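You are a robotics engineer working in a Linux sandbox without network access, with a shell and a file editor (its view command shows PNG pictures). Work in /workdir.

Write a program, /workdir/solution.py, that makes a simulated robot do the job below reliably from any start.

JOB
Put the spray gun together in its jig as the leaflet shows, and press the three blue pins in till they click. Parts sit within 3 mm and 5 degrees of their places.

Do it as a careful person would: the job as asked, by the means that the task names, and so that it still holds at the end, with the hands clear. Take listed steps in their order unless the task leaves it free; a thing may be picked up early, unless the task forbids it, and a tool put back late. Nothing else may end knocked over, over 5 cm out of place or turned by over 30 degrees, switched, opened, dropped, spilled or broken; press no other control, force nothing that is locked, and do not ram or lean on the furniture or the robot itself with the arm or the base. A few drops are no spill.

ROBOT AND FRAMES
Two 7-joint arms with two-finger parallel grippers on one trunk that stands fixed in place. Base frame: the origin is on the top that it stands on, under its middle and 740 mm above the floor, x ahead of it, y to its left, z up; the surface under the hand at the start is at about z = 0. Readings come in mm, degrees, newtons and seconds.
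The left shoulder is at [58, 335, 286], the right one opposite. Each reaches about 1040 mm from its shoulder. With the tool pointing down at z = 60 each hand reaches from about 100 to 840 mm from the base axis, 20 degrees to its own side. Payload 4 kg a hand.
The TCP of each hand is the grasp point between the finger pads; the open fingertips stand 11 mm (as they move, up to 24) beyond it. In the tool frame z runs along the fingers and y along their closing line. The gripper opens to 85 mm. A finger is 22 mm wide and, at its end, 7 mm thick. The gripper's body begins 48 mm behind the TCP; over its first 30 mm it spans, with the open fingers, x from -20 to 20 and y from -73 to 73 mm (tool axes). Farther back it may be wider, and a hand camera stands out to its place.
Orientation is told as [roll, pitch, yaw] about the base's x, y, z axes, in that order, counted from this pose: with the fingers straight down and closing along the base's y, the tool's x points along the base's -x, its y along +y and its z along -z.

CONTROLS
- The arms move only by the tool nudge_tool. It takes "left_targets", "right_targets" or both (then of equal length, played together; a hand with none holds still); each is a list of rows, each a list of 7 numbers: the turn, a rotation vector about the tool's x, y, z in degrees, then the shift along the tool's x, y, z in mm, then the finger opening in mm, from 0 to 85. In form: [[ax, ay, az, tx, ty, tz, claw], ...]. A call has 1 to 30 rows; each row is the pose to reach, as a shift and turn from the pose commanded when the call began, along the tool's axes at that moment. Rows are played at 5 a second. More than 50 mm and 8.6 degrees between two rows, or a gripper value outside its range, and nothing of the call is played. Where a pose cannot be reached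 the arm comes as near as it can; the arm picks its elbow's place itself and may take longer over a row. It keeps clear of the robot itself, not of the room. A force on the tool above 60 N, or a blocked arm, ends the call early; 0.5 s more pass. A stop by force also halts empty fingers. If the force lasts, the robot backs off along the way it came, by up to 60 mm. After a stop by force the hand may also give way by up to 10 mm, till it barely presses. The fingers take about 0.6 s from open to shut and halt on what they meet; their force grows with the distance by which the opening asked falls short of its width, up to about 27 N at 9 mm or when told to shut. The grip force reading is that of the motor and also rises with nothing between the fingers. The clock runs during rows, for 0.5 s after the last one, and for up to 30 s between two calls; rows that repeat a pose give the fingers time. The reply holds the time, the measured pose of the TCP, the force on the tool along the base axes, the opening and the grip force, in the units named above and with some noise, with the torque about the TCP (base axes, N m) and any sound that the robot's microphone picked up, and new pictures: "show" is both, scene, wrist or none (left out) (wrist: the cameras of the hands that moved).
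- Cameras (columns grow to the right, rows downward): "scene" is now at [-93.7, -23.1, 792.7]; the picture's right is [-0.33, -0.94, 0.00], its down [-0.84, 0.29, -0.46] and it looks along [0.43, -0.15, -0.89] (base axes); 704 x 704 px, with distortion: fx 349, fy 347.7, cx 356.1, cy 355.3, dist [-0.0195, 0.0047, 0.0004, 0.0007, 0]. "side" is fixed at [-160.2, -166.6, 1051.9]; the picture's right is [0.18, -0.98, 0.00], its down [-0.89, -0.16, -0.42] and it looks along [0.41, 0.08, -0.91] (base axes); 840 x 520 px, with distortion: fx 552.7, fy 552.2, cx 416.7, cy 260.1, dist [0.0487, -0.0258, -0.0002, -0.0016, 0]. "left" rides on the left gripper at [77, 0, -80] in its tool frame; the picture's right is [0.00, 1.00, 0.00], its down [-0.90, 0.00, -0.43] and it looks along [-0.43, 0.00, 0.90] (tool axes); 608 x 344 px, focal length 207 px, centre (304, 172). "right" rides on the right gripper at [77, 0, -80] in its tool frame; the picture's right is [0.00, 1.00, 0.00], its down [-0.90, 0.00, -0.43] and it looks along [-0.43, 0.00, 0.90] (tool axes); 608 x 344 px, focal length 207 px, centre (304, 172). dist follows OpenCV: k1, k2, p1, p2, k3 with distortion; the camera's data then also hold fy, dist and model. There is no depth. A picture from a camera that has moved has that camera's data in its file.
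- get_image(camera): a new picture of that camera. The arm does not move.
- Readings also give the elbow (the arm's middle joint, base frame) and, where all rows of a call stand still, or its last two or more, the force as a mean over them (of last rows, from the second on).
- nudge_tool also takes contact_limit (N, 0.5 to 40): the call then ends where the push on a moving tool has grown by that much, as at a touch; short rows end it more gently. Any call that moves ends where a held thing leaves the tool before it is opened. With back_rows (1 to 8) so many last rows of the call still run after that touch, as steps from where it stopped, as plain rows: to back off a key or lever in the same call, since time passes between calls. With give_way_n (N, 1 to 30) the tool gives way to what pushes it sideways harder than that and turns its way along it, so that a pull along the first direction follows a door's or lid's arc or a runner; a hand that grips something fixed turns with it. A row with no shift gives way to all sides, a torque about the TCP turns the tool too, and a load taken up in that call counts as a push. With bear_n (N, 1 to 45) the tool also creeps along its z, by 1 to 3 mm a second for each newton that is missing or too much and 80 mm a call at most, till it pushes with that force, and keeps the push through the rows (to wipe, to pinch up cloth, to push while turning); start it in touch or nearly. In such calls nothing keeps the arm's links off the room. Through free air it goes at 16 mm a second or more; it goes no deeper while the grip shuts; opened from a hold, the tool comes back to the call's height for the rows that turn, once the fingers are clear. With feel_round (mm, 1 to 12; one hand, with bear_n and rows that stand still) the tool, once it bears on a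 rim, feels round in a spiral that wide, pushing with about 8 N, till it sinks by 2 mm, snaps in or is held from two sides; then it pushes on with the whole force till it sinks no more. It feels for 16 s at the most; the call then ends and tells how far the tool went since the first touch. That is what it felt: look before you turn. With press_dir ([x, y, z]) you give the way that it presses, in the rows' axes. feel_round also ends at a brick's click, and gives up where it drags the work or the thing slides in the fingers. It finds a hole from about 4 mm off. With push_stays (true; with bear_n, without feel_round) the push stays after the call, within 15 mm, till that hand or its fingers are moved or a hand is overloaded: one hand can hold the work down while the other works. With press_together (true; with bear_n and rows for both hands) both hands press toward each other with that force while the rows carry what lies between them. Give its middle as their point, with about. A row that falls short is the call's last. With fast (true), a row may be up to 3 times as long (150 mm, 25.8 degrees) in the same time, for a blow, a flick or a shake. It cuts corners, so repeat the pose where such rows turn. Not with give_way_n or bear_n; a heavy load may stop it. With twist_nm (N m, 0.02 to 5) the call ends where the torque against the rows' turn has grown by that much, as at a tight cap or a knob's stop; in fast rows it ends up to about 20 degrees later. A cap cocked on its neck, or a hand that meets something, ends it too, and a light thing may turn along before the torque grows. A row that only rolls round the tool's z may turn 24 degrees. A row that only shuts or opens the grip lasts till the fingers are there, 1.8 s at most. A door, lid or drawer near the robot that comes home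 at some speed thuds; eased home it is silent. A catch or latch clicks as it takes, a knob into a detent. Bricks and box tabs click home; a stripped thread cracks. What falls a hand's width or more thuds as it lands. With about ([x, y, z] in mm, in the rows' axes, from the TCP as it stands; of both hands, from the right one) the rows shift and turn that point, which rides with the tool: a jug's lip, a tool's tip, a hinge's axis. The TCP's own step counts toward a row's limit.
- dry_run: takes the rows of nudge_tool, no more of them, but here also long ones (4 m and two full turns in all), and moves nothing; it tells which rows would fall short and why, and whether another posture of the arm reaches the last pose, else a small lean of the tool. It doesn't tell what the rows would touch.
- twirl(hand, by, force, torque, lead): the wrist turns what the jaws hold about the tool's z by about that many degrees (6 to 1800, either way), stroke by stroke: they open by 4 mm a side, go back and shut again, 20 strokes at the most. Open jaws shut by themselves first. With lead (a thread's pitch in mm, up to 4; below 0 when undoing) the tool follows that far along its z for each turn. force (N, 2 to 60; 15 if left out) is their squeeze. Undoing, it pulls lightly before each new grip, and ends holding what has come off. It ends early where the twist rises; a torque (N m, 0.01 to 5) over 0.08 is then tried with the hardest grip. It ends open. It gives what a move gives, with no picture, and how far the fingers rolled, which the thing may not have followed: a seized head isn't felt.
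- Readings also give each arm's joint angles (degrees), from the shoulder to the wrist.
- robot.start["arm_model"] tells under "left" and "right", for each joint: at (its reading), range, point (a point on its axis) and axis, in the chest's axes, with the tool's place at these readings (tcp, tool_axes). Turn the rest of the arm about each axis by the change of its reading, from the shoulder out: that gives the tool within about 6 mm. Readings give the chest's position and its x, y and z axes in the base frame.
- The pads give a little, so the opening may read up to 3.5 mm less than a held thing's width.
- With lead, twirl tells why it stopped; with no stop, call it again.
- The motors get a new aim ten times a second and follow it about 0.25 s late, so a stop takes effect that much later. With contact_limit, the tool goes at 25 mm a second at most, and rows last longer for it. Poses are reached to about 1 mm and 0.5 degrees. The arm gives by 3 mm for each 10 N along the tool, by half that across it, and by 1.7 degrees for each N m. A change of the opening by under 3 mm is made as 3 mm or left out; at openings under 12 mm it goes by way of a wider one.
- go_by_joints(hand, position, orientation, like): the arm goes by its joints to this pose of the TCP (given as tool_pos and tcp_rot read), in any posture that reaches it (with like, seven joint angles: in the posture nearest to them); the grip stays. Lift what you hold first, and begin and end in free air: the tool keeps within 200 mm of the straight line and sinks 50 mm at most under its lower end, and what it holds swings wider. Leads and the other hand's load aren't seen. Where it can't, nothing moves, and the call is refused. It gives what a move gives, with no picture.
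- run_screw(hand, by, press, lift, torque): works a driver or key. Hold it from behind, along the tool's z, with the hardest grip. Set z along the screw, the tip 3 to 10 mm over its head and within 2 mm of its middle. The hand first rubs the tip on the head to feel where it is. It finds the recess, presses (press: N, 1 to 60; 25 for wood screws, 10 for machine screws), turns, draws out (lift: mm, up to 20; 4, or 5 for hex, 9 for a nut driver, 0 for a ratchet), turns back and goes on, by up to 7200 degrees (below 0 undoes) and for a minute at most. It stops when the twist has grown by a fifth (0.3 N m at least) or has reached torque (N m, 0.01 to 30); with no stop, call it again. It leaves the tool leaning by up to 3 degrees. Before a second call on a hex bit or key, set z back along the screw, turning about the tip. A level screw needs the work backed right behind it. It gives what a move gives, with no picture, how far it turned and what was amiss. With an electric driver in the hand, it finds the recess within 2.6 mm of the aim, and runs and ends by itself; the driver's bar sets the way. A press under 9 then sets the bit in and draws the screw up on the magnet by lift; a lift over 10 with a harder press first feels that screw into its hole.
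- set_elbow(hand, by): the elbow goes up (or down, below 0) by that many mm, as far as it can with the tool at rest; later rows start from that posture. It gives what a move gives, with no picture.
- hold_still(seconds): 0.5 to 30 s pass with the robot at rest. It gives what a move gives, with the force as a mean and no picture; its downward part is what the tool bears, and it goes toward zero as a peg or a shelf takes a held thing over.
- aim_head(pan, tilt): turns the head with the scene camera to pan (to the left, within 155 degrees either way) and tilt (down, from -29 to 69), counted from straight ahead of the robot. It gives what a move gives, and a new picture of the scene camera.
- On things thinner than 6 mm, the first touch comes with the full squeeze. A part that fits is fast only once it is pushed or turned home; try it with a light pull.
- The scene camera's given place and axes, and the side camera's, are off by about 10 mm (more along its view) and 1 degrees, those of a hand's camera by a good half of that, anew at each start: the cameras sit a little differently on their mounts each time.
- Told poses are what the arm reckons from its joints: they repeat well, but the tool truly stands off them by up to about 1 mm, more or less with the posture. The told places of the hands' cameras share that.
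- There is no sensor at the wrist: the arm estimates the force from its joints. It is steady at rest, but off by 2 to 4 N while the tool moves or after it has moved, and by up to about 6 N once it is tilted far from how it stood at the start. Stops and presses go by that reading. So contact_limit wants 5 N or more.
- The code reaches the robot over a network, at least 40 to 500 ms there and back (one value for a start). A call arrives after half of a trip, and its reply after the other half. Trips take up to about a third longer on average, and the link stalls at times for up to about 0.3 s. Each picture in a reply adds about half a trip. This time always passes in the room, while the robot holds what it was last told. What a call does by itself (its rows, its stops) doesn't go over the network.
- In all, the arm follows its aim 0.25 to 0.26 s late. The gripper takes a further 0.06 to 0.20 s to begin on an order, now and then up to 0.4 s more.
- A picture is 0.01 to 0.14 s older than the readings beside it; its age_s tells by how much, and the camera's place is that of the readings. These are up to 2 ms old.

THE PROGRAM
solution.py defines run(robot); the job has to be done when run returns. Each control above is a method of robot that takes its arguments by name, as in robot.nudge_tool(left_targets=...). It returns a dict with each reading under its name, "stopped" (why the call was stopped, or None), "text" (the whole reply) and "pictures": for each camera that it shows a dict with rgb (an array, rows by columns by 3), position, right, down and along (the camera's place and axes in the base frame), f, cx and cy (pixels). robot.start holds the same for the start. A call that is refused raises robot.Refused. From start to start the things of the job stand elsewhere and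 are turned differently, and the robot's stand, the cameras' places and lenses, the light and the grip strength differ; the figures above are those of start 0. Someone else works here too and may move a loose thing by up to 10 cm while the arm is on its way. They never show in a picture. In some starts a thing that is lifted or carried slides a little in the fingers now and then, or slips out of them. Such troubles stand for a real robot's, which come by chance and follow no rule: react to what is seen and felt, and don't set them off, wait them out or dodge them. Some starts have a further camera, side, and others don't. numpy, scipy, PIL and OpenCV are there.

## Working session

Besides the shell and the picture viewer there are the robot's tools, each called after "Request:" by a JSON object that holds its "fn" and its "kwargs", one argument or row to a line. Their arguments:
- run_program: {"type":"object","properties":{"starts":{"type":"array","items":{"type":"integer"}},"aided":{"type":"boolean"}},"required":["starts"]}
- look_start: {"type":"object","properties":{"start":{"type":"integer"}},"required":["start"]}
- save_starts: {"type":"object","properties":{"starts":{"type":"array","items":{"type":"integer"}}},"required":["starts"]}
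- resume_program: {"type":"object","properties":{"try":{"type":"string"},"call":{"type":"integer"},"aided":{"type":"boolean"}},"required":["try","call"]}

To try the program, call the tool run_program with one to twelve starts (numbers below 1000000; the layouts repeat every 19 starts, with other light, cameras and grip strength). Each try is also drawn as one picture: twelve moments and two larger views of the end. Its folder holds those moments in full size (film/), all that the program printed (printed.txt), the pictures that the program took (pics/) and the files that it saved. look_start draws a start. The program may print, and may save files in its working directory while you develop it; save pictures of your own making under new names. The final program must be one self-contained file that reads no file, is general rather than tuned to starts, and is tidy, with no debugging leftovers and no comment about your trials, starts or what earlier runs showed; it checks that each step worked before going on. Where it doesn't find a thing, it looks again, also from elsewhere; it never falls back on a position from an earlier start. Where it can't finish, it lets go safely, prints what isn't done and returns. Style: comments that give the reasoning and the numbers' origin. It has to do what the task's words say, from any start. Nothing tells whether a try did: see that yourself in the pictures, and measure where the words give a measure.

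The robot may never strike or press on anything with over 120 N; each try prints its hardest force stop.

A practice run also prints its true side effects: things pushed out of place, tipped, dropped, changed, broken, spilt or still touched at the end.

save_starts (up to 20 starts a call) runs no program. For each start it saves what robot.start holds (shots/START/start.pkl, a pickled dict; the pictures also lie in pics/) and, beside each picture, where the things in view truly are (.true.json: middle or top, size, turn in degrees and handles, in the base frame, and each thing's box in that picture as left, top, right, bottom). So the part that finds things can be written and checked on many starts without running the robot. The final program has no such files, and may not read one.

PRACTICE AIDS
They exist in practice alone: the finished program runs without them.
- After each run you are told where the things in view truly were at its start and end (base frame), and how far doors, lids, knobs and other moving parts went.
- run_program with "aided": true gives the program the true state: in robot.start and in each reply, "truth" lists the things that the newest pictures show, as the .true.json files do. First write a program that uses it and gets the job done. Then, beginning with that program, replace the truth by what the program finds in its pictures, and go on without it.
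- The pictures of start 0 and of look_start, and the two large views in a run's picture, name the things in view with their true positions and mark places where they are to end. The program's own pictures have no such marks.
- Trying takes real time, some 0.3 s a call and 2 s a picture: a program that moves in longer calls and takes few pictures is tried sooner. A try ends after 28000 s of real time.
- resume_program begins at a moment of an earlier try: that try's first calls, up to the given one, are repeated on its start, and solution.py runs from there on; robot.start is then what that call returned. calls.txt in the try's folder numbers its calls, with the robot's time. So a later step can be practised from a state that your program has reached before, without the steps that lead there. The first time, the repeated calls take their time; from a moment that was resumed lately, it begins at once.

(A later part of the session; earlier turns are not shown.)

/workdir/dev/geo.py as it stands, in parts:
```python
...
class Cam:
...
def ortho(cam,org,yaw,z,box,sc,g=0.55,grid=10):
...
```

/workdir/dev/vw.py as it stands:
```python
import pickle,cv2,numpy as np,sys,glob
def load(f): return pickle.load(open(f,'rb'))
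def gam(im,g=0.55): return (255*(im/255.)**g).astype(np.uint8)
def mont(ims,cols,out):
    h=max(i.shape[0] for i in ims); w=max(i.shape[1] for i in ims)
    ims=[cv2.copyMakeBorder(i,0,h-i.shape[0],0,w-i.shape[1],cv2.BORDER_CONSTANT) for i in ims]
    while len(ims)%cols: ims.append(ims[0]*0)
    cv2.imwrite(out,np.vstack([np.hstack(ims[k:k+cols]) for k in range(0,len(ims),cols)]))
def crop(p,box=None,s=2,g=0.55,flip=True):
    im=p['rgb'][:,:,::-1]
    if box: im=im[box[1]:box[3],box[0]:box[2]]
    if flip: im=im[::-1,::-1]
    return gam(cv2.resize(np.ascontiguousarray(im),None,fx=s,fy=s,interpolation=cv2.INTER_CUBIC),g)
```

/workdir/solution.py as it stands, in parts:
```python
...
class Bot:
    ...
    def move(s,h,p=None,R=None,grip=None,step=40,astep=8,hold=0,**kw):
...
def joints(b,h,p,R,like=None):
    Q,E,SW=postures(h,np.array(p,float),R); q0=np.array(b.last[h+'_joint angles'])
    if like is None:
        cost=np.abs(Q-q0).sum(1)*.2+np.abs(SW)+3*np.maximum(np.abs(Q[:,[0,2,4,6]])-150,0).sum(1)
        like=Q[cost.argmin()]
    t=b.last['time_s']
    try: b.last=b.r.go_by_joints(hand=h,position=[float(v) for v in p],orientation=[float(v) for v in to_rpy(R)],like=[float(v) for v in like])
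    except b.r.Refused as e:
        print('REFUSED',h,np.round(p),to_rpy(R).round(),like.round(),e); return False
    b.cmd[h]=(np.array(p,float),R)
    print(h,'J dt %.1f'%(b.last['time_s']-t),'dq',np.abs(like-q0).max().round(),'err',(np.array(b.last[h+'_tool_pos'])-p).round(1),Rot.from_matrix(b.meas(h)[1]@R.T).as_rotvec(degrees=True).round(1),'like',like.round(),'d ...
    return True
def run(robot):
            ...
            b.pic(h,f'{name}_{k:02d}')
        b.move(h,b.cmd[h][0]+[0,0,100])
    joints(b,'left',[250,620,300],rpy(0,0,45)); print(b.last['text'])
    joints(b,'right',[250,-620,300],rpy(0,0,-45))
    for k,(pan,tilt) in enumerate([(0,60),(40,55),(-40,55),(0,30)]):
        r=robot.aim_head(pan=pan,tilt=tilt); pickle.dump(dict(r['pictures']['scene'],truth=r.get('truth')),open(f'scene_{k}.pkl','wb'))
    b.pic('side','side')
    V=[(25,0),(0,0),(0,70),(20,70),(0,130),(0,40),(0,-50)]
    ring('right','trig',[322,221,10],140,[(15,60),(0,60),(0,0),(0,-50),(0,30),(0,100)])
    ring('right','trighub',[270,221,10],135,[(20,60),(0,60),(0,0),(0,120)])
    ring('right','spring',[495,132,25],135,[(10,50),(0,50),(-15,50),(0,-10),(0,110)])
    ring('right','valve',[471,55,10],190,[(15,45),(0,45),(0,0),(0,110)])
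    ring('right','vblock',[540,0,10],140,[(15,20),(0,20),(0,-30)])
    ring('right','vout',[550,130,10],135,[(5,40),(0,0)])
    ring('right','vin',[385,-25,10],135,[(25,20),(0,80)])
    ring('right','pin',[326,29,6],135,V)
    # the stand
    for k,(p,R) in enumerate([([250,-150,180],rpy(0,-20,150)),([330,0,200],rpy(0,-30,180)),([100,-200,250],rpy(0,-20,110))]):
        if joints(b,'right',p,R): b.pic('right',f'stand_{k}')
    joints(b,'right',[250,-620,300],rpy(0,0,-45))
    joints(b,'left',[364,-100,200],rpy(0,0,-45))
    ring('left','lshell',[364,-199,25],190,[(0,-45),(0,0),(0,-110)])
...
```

Request:
{"fn": "run_program", "kwargs": {
  "starts": [0],
  "aided": true
}}

```text
start 0: the program crashed; ended at 47 s after 21 calls; force stops 0; side effects: none; picture: runs/004_start0/film.png
truly, at the start (base frame, mm): safety catch middle [162.0, -141.0, 10.0], turned 101.0 degrees; trigger middle [322.0, 221.0, 10.0], turned 88.0 degrees; gun valve middle [471.0, 55.0, 10.0], turned -91.0 degrees; gun cover middle [264.0, -448.0, 7.0], turned 7.0 degrees; trigger spring middle [507.0, 132.0, 25.0], turned -95.0 degrees; push pin middle [326.0, 29.0, 6.0], turned -3.0 degrees; push pin middle [101.0, 185.0, 6.0], turned 50.0 degrees; push pin middle [112.0, 47.0, 6.0], turned -118.0 degrees; gun shell middle [364.0, -199.0, 20.0], turned -90.0 degrees; leaflet middle [609.0, -291.0, 133.0], turned -85.0 degrees; pump manifold middle [440.0, 330.0, 28.0], turned -90.0 degrees; parts block middle [485.0, 134.0, 11.0], turned -95.0 degrees; plunger seal middle [340.0, 277.0, 5.0], turned -90.0 degrees; plunger seal middle [340.0, 341.0, 5.0], turned -90.0 degrees; plunger seal middle [340.0, 405.0, 5.0], turned -90.0 degrees; brass ring middle [270.0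, 277.0, 5.0], turned -90.0 degrees
truly, at the end (base frame, mm): safety catch middle [162.0, -141.0, 10.0], turned 101.0 degrees; trigger middle [322.0, 221.0, 10.0], turned 88.0 degrees; gun valve middle [471.0, 55.0, 10.0], turned -91.0 degrees; gun cover middle [264.0, -448.0, 7.0], turned 7.0 degrees; trigger spring middle [507.0, 132.0, 25.0], turned -95.0 degrees; push pin middle [326.0, 29.0, 6.0], turned -3.0 degrees; push pin middle [101.0, 185.0, 6.0], turned 50.0 degrees; push pin middle [112.0, 47.0, 6.0], turned -118.0 degrees; plunger seal middle [340.0, 277.0, 5.0], turned -90.0 degrees; brass ring middle [270.0, 277.0, 5.0], turned -90.0 degrees; plunger seal middle [340.0, 341.0, 5.0], turned -90.0 degrees; brass ring middle [270.0, 341.0, 5.0], turned -90.0 degrees; pump manifold middle [440.0, 330.0, 28.0], turned -90.0 degrees; plunger seal middle [340.0, 405.0, 5.0], turned -90.0 degrees; brass ring middle [270.0, 405.0, 5.0], turned -90.0 degrees; parts block middle [485.0, 134.0, 11.0], turned -95.0 degrees
05, 0.01, -0.21]
left_finger_gap: 85.1
left_grasp_force: 0.0
left_joint angles: [-115.0, 36.2, -95.7, 99.4, 36.1, 85.9, 150.0]
left_elbow: [-54.2, 546.0, 629.1]
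right_tool_pos: [422.9, -180.9, 324.7]
right_tcp_rot: [0.2, 0.0, -0.1]
right_force: [0.0, 0.0, 0.0]
right_ft_torque: [0.01, -0.04, -0.01]
right_finger_gap: 85.1
right_grasp_force: 0.1
right_joint angles: [-18.8, 19.4, -56.3, 88.9, 16.1, 80.3, 141.3]
right_elbow: [185.1, -381.1, 685.1]
chest position: [-0.1, -0.1, 285.8]
chest axes: [[1.0, 0.0, 0.0], [0.0, 1.0, 0.0], [0.0, 0.0, 1.0]]
head pan, tilt: [-19.2, 62.8]
right J dt 5.1 dq 100.0 err [ 0.1  0.2 -0.5] [ 0.1 -0.1  0.1] like [-118.   35.  -99.  101.   34.   86.  150.] dev [ 3.  2.  3. -1.  2. -0. -0.] None
right J dt 21.5 dq 197.0 err [ 0.   0.3 -0.1] [0.1 0.3 0.1] like [-114.  -75. -149.   10.  150. -111.   -1.] dev [ -1.  -0.  14.  -1. -13.  -2.   3.] None
right want [336.1 245.4  50.5] [ 0. 15. 60.] got [336.4 245.7  50.8] [0.0, 15.0, 60.1] F [-0.3, -2.3, -0.9] gap 85.1 0.0 t 32.5
right want [330.4 235.5  56.4] [ 0.  0. 60.] got [329.7 235.1  56.9] [0.0, 0.1, 60.0] F [-0.4, 1.2, -2.8] gap 85.1 0.0 t 34.2
right want [338.7 221.   56.4] [0. 0. 0.] got [339.2 221.3  56.1] [0.1, 0.0, -0.1] F [-1.5, -0.6, -1.6] gap 85.1 0.1 t 36.8
right want [332.8 208.2  56.4] [  0.   0. -50.] got [333.3 208.   57. ] [-0.1, 0.1, -50.2] F [-0.4, -2.3, -2.2] gap 85.1 0.0 t 39.2
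right want [336.5 229.4  56.4] [ 0.  0. 30.] got [337.1 228.6  56.3] [0.1, 0.0, 29.9] F [-0.7, -1.4, -1.8] gap 85.1 0.0 t 42.5
right want [319.1 237.5  56.4] [  0.   0. 100.] got [319.2 237.8  56.4] [0.2, -0.1, 100.0] F [-0.5, -0.5, -0.1] gap 85.1 0.1 t 45.3
right want [319.1 237.5 156.4] [  0.   0. 100.] got [319.3 237.2 157. ] [0.1, -0.1, 99.9] F [-1.5, 1.0, -2.3] gap 85.1 0.2 t 46.9
Traceback (most recent call last):
  File "solution.py", line 90, in run
    ring('right','trighub',[270,221,10],135,[(20,60),(0,60),(0,0),(0,120)])
    ~~~~^^^^^^^^^^^^^^^^^^^^^^^^^^^^^^^^^^^^^^^^^^^^^^^^^^^^^^^^^^^^^^^^^^^
  File "solution.py", line 79, in ring
    if k==0: joints(b,h,p+[0,0,80],R); b.move(h,p,R)
             ~~~~~~^^^^^^^^^^^^^^^^^^
  File "solution.py", line 65, in joints
    like=Q[cost.argmin()]
           ~~~~~~~~~~~^^
ValueError: attempt to get argmin of an empty sequence
```

```bash
cd /workdir; python3 - <<'EOF'
import re
s=open('solution.py').read()
s=s.replace("    if like is None:\n","    if not len(Q): print('NO POSTURE',p); return False\n    if like is None:\n")
s=s.replace("cost=np.abs(Q-q0).sum(1)*.2","cost=200*(Q[:,1]<0)+np.abs(Q-q0).sum(1)*.2")
s=s.replace("if k==0: joints(b,h,p+[0,0,80],R); b.move(h,p,R)","if k==0: joints(b,h,p+[0,0,60],R) or b.move(h,p+[0,0,60],R); b.move(h,p,R)")
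s=s.replace("[(15,60),(0,60),(0,0),(0,-50),(0,30),(0,100)]","[(0,60),(15,60),(0,0),(0,-50),(0,100)]").replace("[(20,60),(0,60),(0,0),(0,120)]","[(0,60),(20,60),(0,0),(0,120)]").replace("[(10,50),(0,50)","[(0,50),(15,50)").replace("[(15,45),(0,45)","[(0,45),(15,45)").replace("[(15,20),(0,20)","[(0,20),(15,20)").replace("[(5,40),(0,0)]","[(0,40),(0,0)]")
open('solution.py','w').write(s)
EOF
```

```text
(no output)
```

Request:
{"fn": "run_program", "kwargs": {
  "starts": [0],
  "aided": true
}}

```text
start 0: the program ran to its end; ended at 181 s after 117 calls; force stops 2, the hardest at 76 N; side effects: none; picture: runs/005_start0/film.png
truly, at the start (base frame, mm): safety catch middle [162.0, -141.0, 10.0], turned 101.0 degrees; trigger middle [322.0, 221.0, 10.0], turned 88.0 degrees; gun valve middle [471.0, 55.0, 10.0], turned -91.0 degrees; gun cover middle [264.0, -448.0, 7.0], turned 7.0 degrees; trigger spring middle [507.0, 132.0, 25.0], turned -95.0 degrees; push pin middle [326.0, 29.0, 6.0], turned -3.0 degrees; push pin middle [101.0, 185.0, 6.0], turned 50.0 degrees; push pin middle [112.0, 47.0, 6.0], turned -118.0 degrees; gun shell middle [364.0, -199.0, 20.0], turned -90.0 degrees; leaflet middle [609.0, -291.0, 133.0], turned -85.0 degrees; pump manifold middle [440.0, 330.0, 28.0], turned -90.0 degrees; parts block middle [485.0, 134.0, 11.0], turned -95.0 degrees; plunger seal middle [340.0, 277.0, 5.0], turned -90.0 degrees; plunger seal middle [340.0, 341.0, 5.0], turned -90.0 degrees; plunger seal middle [340.0, 405.0, 5.0], turned -90.0 degrees; brass ring middle [270.0, 277.0, 5.0], turned -90.0 degrees
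truly, at the end (base frame, mm): safety catch middle [162.0, -141.0, 10.0], turned 101.0 degrees; trigger middle [322.0, 221.0, 10.0], turned 88.0 degrees; gun valve middle [471.0, 55.0, 10.0], turned -91.0 degrees; gun cover middle [264.0, -448.0, 7.0], turned 7.0 degrees; trigger spring middle [507.0, 132.0, 25.0], turned -95.0 degrees; push pin middle [326.0, 29.0, 6.0], turned -3.0 degrees; push pin middle [101.0, 185.0, 6.0], turned 50.0 degrees; push pin middle [112.0, 47.0, 6.0], turned -118.0 degrees; gun shell middle [365.0, -199.0, 20.0], turned -90.0 degrees; leaflet middle [609.0, -291.0, 133.0], turned -85.0 degrees; parts block middle [485.0, 134.0, 11.0], turned -95.0 degrees
] [0.1, 0.0, -94.1] F [-2.8, -0.6, 0.6] gap 85.1 0.1 t 163.9
left want [ 373.8 -194.   250.8] [  -0.1   -0.  -125.9] got [ 370.9 -189.2   75.3] [0.1, 0.0, -94.6] F [-2.6, -2.4, -1.0] gap 85.1 0.0 t 164.8
   err [ -1.73   2.31 -86.21] [-0.02 -0.1  15.4 ]
left want [ 375.5 -196.3  337. ] [  -0.2   -0.1 -141.3] got [ 371.2 -188.1   76.8] [0.1, -0.1, -94.6] F [-2.3, -1.0, -2.8] gap 85.1 0.2 t 165.7
   err [ -1.43   3.41 -84.71] [-0.12 -0.08 15.4 ]
left want [ 376.9 -199.7  421.8] [  -0.3   -0.1 -156.7] got [ 372.  -188.    77.7] [0.1, -0.1, -94.6] F [-1.9, -1.3, -1.8] gap 85.1 0.0 t 166.5
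   err [ -0.63   3.51 -83.81] [-0.12 -0.08 15.4 ]
   still [ -0.63   3.41 -84.01]
STOP stopped in row 4 (left hand): the force on the tool passed its limit at 72 N (the readings are from after the stop); the commanded pose is now the measured one
left want [ 379.6 -188.5  156.5] [   0.    0. -110.] got [ 383.4 -190.5   20.5] [3.6, -1.3, -76.3] F [-4.0, -0.5, 2.9] gap 85.8 0.1 t 169.5
left want [ 379.6 -188.5  156.5] [   0.    0. -110.] got [ 383.  -188.4   91.7] [1.7, -0.6, -93.8] F [-1.5, -0.6, 0.3] gap 85.1 0.1 t 170.8
   err [  3.37   0.11 -64.81] [-0.94 -1.54 16.21]
left want [ 376.3 -188.6  221.3] [  -1.8    0.1 -126.2] got [ 382.8 -188.4   91.7] [1.6, -0.6, -93.8] F [-0.9, -0.2, 0.3] gap 85.1 0.0 t 171.6
   err [  3.17   0.11 -64.81] [-0.92 -1.45 16.21]
left want [ 373.1 -188.7  286.1] [  -3.5   -0.2 -142.4] got [ 382.8 -188.4   91.7] [1.6, -0.6, -93.8] F [-0.9, -0.2, 0.3] gap 85.1 0.0 t 172.4
   err [  3.17   0.11 -64.81] [-0.92 -1.45 16.21]
   still [  3.17   0.11 -64.91]
STOP stopped in row 5 (left hand): the force on the tool passed its limit at 76 N (the readings are from after the stop); the commanded pose is now the measured one
left want [ 386.6 -185.5  151.5] [   0.    0. -110.] got [ 398.  -185.9   18.4] [2.7, -3.2, -67.5] F [-2.8, 1.9, 5.3] gap 87.0 2.2 t 175.8
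left want [ 386.6 -185.5  151.5] [   0.    0. -110.] got [ 389.7 -185.9   97. ] [1.8, -1.2, -92.9] F [-0.6, -1.1, -0.5] gap 85.1 0.1 t 177.3
   err [  3.07  -0.39 -54.51] [-1.54 -1.53 17.12]
left want [ 383.6 -185.1  206. ] [  -2.1    0.6 -127.1] got [ 390.6 -185.5   98.2] [1.8, -1.3, -92.9] F [-1.0, 0.0, -1.4] gap 85.1 0.1 t 178.1
   err [  3.97   0.01 -53.31] [-1.64 -1.51 17.12]
left want [ 379.6 -185.1  259.3] [  -4.3    0.7 -144.3] got [ 390.4 -185.3   98.1] [1.8, -1.3, -92.9] F [-0.9, 0.1, -1.4] gap 85.1 0.1 t 178.9
   err [  3.77   0.21 -53.41] [-1.64 -1.51 17.12]
   still [  3.87   0.21 -53.41]
```

```bash
cd /workdir; cut -c1-220 runs/005_start0/printed.txt | grep -E "J dt|REFUS|NO POST|STOP|^left want" | head -40;  python3 -c "
import sys,glob,os; sys.path.insert(0,'dev')
from geo import *
D='runs/005_start0/'
for f in sorted(glob.glob(D+'lshell*')):
    s=load(f)['state']; print(s['left_joint angles'], s['left_tool_pos'],s['left_tcp_rot'], s['text'][:200] if not s['text'].startswith('time') else '', s['text'].split('head pan')[1])
ims=[crop(load(D+f'scene_{k}.pkl'),None,.9,1,False) for k in range(4)]
ims+=[crop(load(f),None,1.04,.7,True) for f in sorted(glob.glob(D+'stand*'))]
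mont(ims,3,'tmp/a.png')
"
```

```text
left J dt 4.9 dq 96.0 err [-0.5  0.  -0.3] [-0.1 -0.   0.2] like [-118.   35.  -99.  101.   34.   86.  150.] dev [ 3.  2.  3. -2.  2. -0. -0.] None
right J dt 5.1 dq 100.0 err [ 0.2  0.  -0.5] [-0.1  0.1  0.2] like [-118.   35.  -99.  101.   34.   86.  150.] dev [ 3.  2.  3. -1.  2.  0. -0.] None
right J dt 14.9 dq 158.0 err [-0.1 -0.   0. ] [-0.1 -0.   0.1] like [ 43.  63. -57.  59.  49.  80. 150.] dev [ 1.  1.  2. -1. -1. -1.  1.] None
right J dt 3.3 dq 50.0 err [-0.   0.2  0. ] [0.1 0.  0.1] like [ 49.  58. -48.  65.  41.  73. 147.] dev [ 1.  1.  1. -1. -0. -0.  1.] None
right J dt 2.1 dq 25.0 err [0.1 0.  0.1] [0.  0.  0.2] like [ 26.  71. -76.  49.  66.  92. 157.] dev [ 2.  0.  4. -2. -3. -2.  1.] None
right J dt 3.0 dq 41.0 err [-0.  -0.6 -0.2] [ 0.1  0.1 -0.1] like [ 14.  54. -64.  75.  48.  79. 149.] dev [ 1.  1.  2. -1. -0. -1.  1.] None
right J dt 4.0 dq 71.0 err [-0.1 -0.2 -0.4] [0.  0.2 0.3] like [ 17.  53. -37.  67.  31.  69. 146.] dev [ 0.  1.  0. -1.  0.  0.  1.] None
right J dt 4.1 dq 66.0 err [-0.1  0.4 -0.4] [-0.1  0.   0.2] like [ 38.  65. -22.  34.  20.  83. 170.] dev [-0.  1. -2. -1.  2.  0. -0.] None
right J dt 2.4 dq 38.0 err [ 0.3 -0.3  0.1] [ 0.2 -0.1  0. ] like [ 25.  54. -25.  69.  10.  83. 152.] dev [-0.  1. -1. -0.  1. -0. -0.] None
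right J dt 4.0 dq 71.0 err [0.5 0.4 0.2] [-0.1  0.2 -0.1] like [ 40.  48.  -0.  80. -16.  73. 148.] dev [-2.  0. -3. -0.  2. -0. -2.] None
right J dt 5.2 dq 93.0 err [-0.3  0.   0.2] [0.1 0.1 0. ] like [ 24.  12.  -0. 124. -19.  58. -42.] dev [-1.  0. -1. -0.  0.  0. -0.] None
right J dt 3.0 dq 44.0 err [0.  0.3 0.1] [-0.  -0.1 -0.1] like [ 38.  38.   0.  80. -18.  87. -33.] dev [-1.  0. -2. -0.  1. -0. -1.] None
REFUSED right [ 100 -200  250] [  0. -20. 110.] [136.  39. 158. 140. -27.  92. -39.] it found no way there; nothing moved
right J dt 7.1 dq 117.0 err [-0.1 -0.6 -0.1] [0.1 0.1 0.1] like [   1.   15.   73.  101.  -15.   75. -150.] dev [ 3. -3.  2.  2.  3. -0. -1.] None
left J dt 7.2 dq 146.0 err [ 0.1 -0.3 -0.2] [-0.1  0.1  0.1] like [ 30.  41. -45.  79.  29.  72. 148.] dev [ 0.  2. -1. -1.  1.  0. -0.] None
left J dt 1.7 dq 17.0 err [-0.3 -0.4 -0.7] [ 0.1 -0.1  0.1] like [ 44.  51. -38.  60.  29.  78. 148.] dev [ 0.  1.  0. -1.  1. -0. -0.] None
left want [ 360.6 -195.6  116.5] [  0.   0. -45.] got [ 360.4 -195.8  117. ] [0.1, -0.1, -44.9] F [-2.7, -0.4, 0.4] gap 85.1 0.0 t 155.4
left want [ 359.2 -199.   116.5] [0. 0. 0.] got [ 359.2 -199.4  116.7] [0.1, 0.0, 0.2] F [-2.5, 0.2, -0.4] gap 85.1 0.0 t 157.6
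left want [ 365.6 -194.5  116.5] [   0.    0. -110.] got [ 364.1 -194.6  116. ] [0.0, -0.1, -94.1] F [-3.5, -0.2, 1.2] gap 85.1 0.1 t 161.9
left want [ 365.6 -194.5  216.5] [   0.    0. -110.] got [ 364.7 -194.1  127.2] [0.1, 0.0, -94.1] F [-1.2, 2.1, -2.0] gap 85.1 0.1 t 162.9
left want [ 372.6 -191.5  161.5] [   0.    0. -110.] got [ 371.5 -189.    72.2] [0.1, 0.0, -94.1] F [-2.8, -0.6, 0.6] gap 85.1 0.1 t 163.9
left want [ 373.8 -194.   250.8] [  -0.1   -0.  -125.9] got [ 370.9 -189.2   75.3] [0.1, 0.0, -94.6] F [-2.6, -2.4, -1.0] gap 85.1 0.0 t 164.8
left want [ 375.5 -196.3  337. ] [  -0.2   -0.1 -141.3] got [ 371.2 -188.1   76.8] [0.1, -0.1, -94.6] F [-2.3, -1.0, -2.8] gap 85.1 0.2 t 165.7
left want [ 376.9 -199.7  421.8] [  -0.3   -0.1 -156.7] got [ 372.  -188.    77.7] [0.1, -0.1, -94.6] F [-1.9, -1.3, -1.8] gap 85.1 0.0 t 166.5
STOP stopped in row 4 (left hand): the force on the tool passed its limit at 72 N (the readings are from after the stop); the commanded pose is now the measured one
left want [ 379.6 -188.5  156.5] [   0.    0. -110.] got [ 383.4 -190.5   20.5] [3.6, -1.3, -76.3] F [-4.0, -0.5, 2.9] gap 85.8 0.1 t 169.5
left want [ 379.6 -188.5  156.5] [   0.    0. -110.] got [ 383.  -188.4   91.7] [1.7, -0.6, -93.8] F [-1.5, -0.6, 0.3] gap 85.1 0.1 t 170.8
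left want [ 376.3 -188.6  221.3] [  -1.8    0.1 -126.2] got [ 382.8 -188.4   91.7] [1.6, -0.6, -93.8] F [-0.9, -0.2, 0.3] gap 85.1 0.0 t 171.6
left want [ 373.1 -188.7  286.1] [  -3.5   -0.2 -142.4] got [ 382.8 -188.4   91.7] [1.6, -0.6, -93.8] F [-0.9, -0.2, 0.3] gap 85.1 0.0 t 172.4
STOP stopped in row 5 (left hand): the force on the tool passed its limit at 76 N (the readings are from after the stop); the commanded pose is now the measured one
left want [ 386.6 -185.5  151.5] [   0.    0. -110.] got [ 398.  -185.9   18.4] [2.7, -3.2, -67.5] F [-2.8, 1.9, 5.3] gap 87.0 2.2 t 175.8
left want [ 386.6 -185.5  151.5] [   0.    0. -110.] got [ 389.7 -185.9   97. ] [1.8, -1.2, -92.9] F [-0.6, -1.1, -0.5] gap 85.1 0.1 t 177.3
left want [ 383.6 -185.1  206. ] [  -2.1    0.6 -127.1] got [ 390.6 -185.5   98.2] [1.8, -1.3, -92.9] F [-1.0, 0.0, -1.4] gap 85.1 0.1 t 178.1
left want [ 379.6 -185.1  259.3] [  -4.3    0.7 -144.3] got [ 390.4 -185.3   98.1] [1.8, -1.3, -92.9] F [-0.9, 0.1, -1.4] gap 85.1 0.1 t 178.9
[44.2, 54.9, -36.6, 64.3, 31.4, 70.0, 145.8] [360.4, -195.8, 117.0] [0.1, -0.1, -44.9]  , tilt: [0.1, 29.9]
[48.4, 53.1, -27.0, 63.6, 23.0, 68.3, 105.4] [359.2, -199.4, 116.7] [0.1, 0.0, 0.2]  , tilt: [0.1, 29.9]
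[34.8, 84.7, -105.6, 63.7, 92.1, 106.2, 175.1] [364.1, -194.6, 116.0] [0.0, -0.1, -94.1]  , tilt: [0.1, 29.9]
```

View /workdir/tmp/a.png

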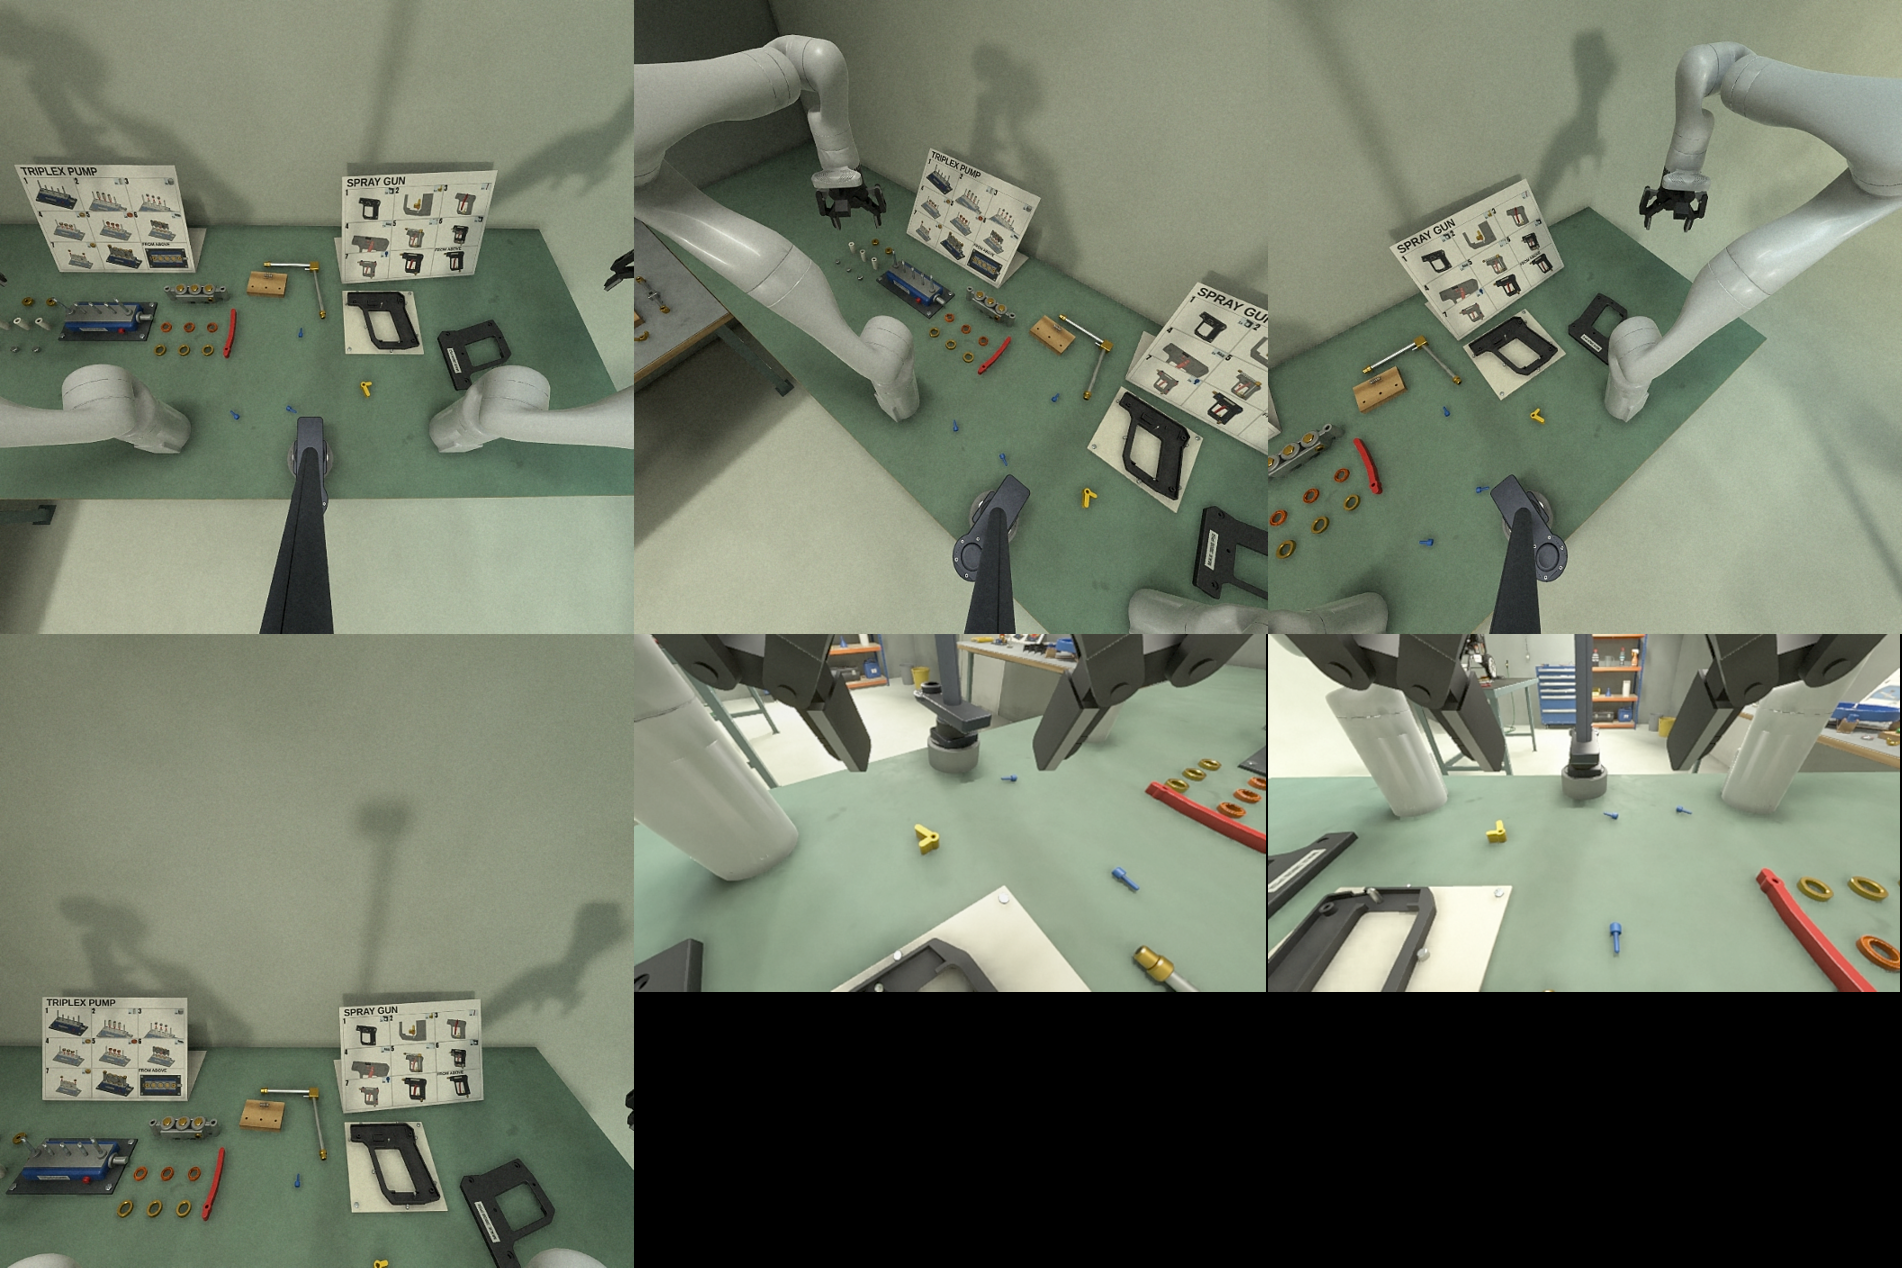

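```bash
cd /workdir; python3 -c "
import sys; sys.path.insert(0,'dev')
from geo import *
b=pickle.load(open('tmp/bundle.pkl','rb')); k=b['mean']
D='runs/005_start0/'; D3='runs/003_start0/'
ims=[]
c=Cam(load(D+'trig_01.pkl'),k); ims.append(ortho(c,(322,221),88,19,(-20,20,-80,80),6,0.7,5))
c=Cam(load(D+'trig_02.pkl'),k); ims.append(ortho(c,(322,221),88,19,(-20,20,-80,80),6,0.7,5))
a=ortho(Cam(load(D3+'catch_02.pkl'),k),(162,-141),101,19,(-20,20,-24,24),10,0.7,5)
a2=ortho(Cam(load(D+'pin_00.pkl'),k),(326,29),-3,6,(-20,20,-24,24),10,0.7,5)
ims.append(np.vstack([a,a2]))
ims.append(ortho(Cam(load(D+'valve_01.pkl'),k),(471,55),-91,9.5,(-105,105,-108,108),4.44,0.7,10))
H=max(i.shape[0] for i in ims)
cv2.imwrite('tmp/a.png',np.hstack([cv2.copyMakeBorder(i,0,H-i.shape[0],0,4,cv2.BORDER_CONSTANT) for i in ims]))
ims=[ortho(Cam(load(D+'vblock_01.pkl'),k),(471,55),-91,19,(25,85,55,110),9,0.7,5),
ortho(Cam(load(D+'vout_00.pkl'),k),(471,55),-91,9.5,(-105,-45,55,110),9,0.7,5),
ortho(Cam(load(D+'vin_00.pkl'),k),(471,55),-91,9.5,(55,115,-110,-55),9,0.7,5),
ortho(Cam(load(D+'spring_01.pkl'),k),(485,134),-95,20,(-60,60,-50,50),4.5,0.7,10),
ortho(Cam(load(D+'spring_01.pkl'),k),(485,134),-95,25.5,(-25,25,0,45),10.8,0.7,5),
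ortho(Cam(load(D+'spring_04.pkl'),k),(485,134),-95,25.5,(-25,25,0,45),10.8,0.7,5)]
mont(ims,3,'tmp/b.png')
"
```

```text
(no output)
```

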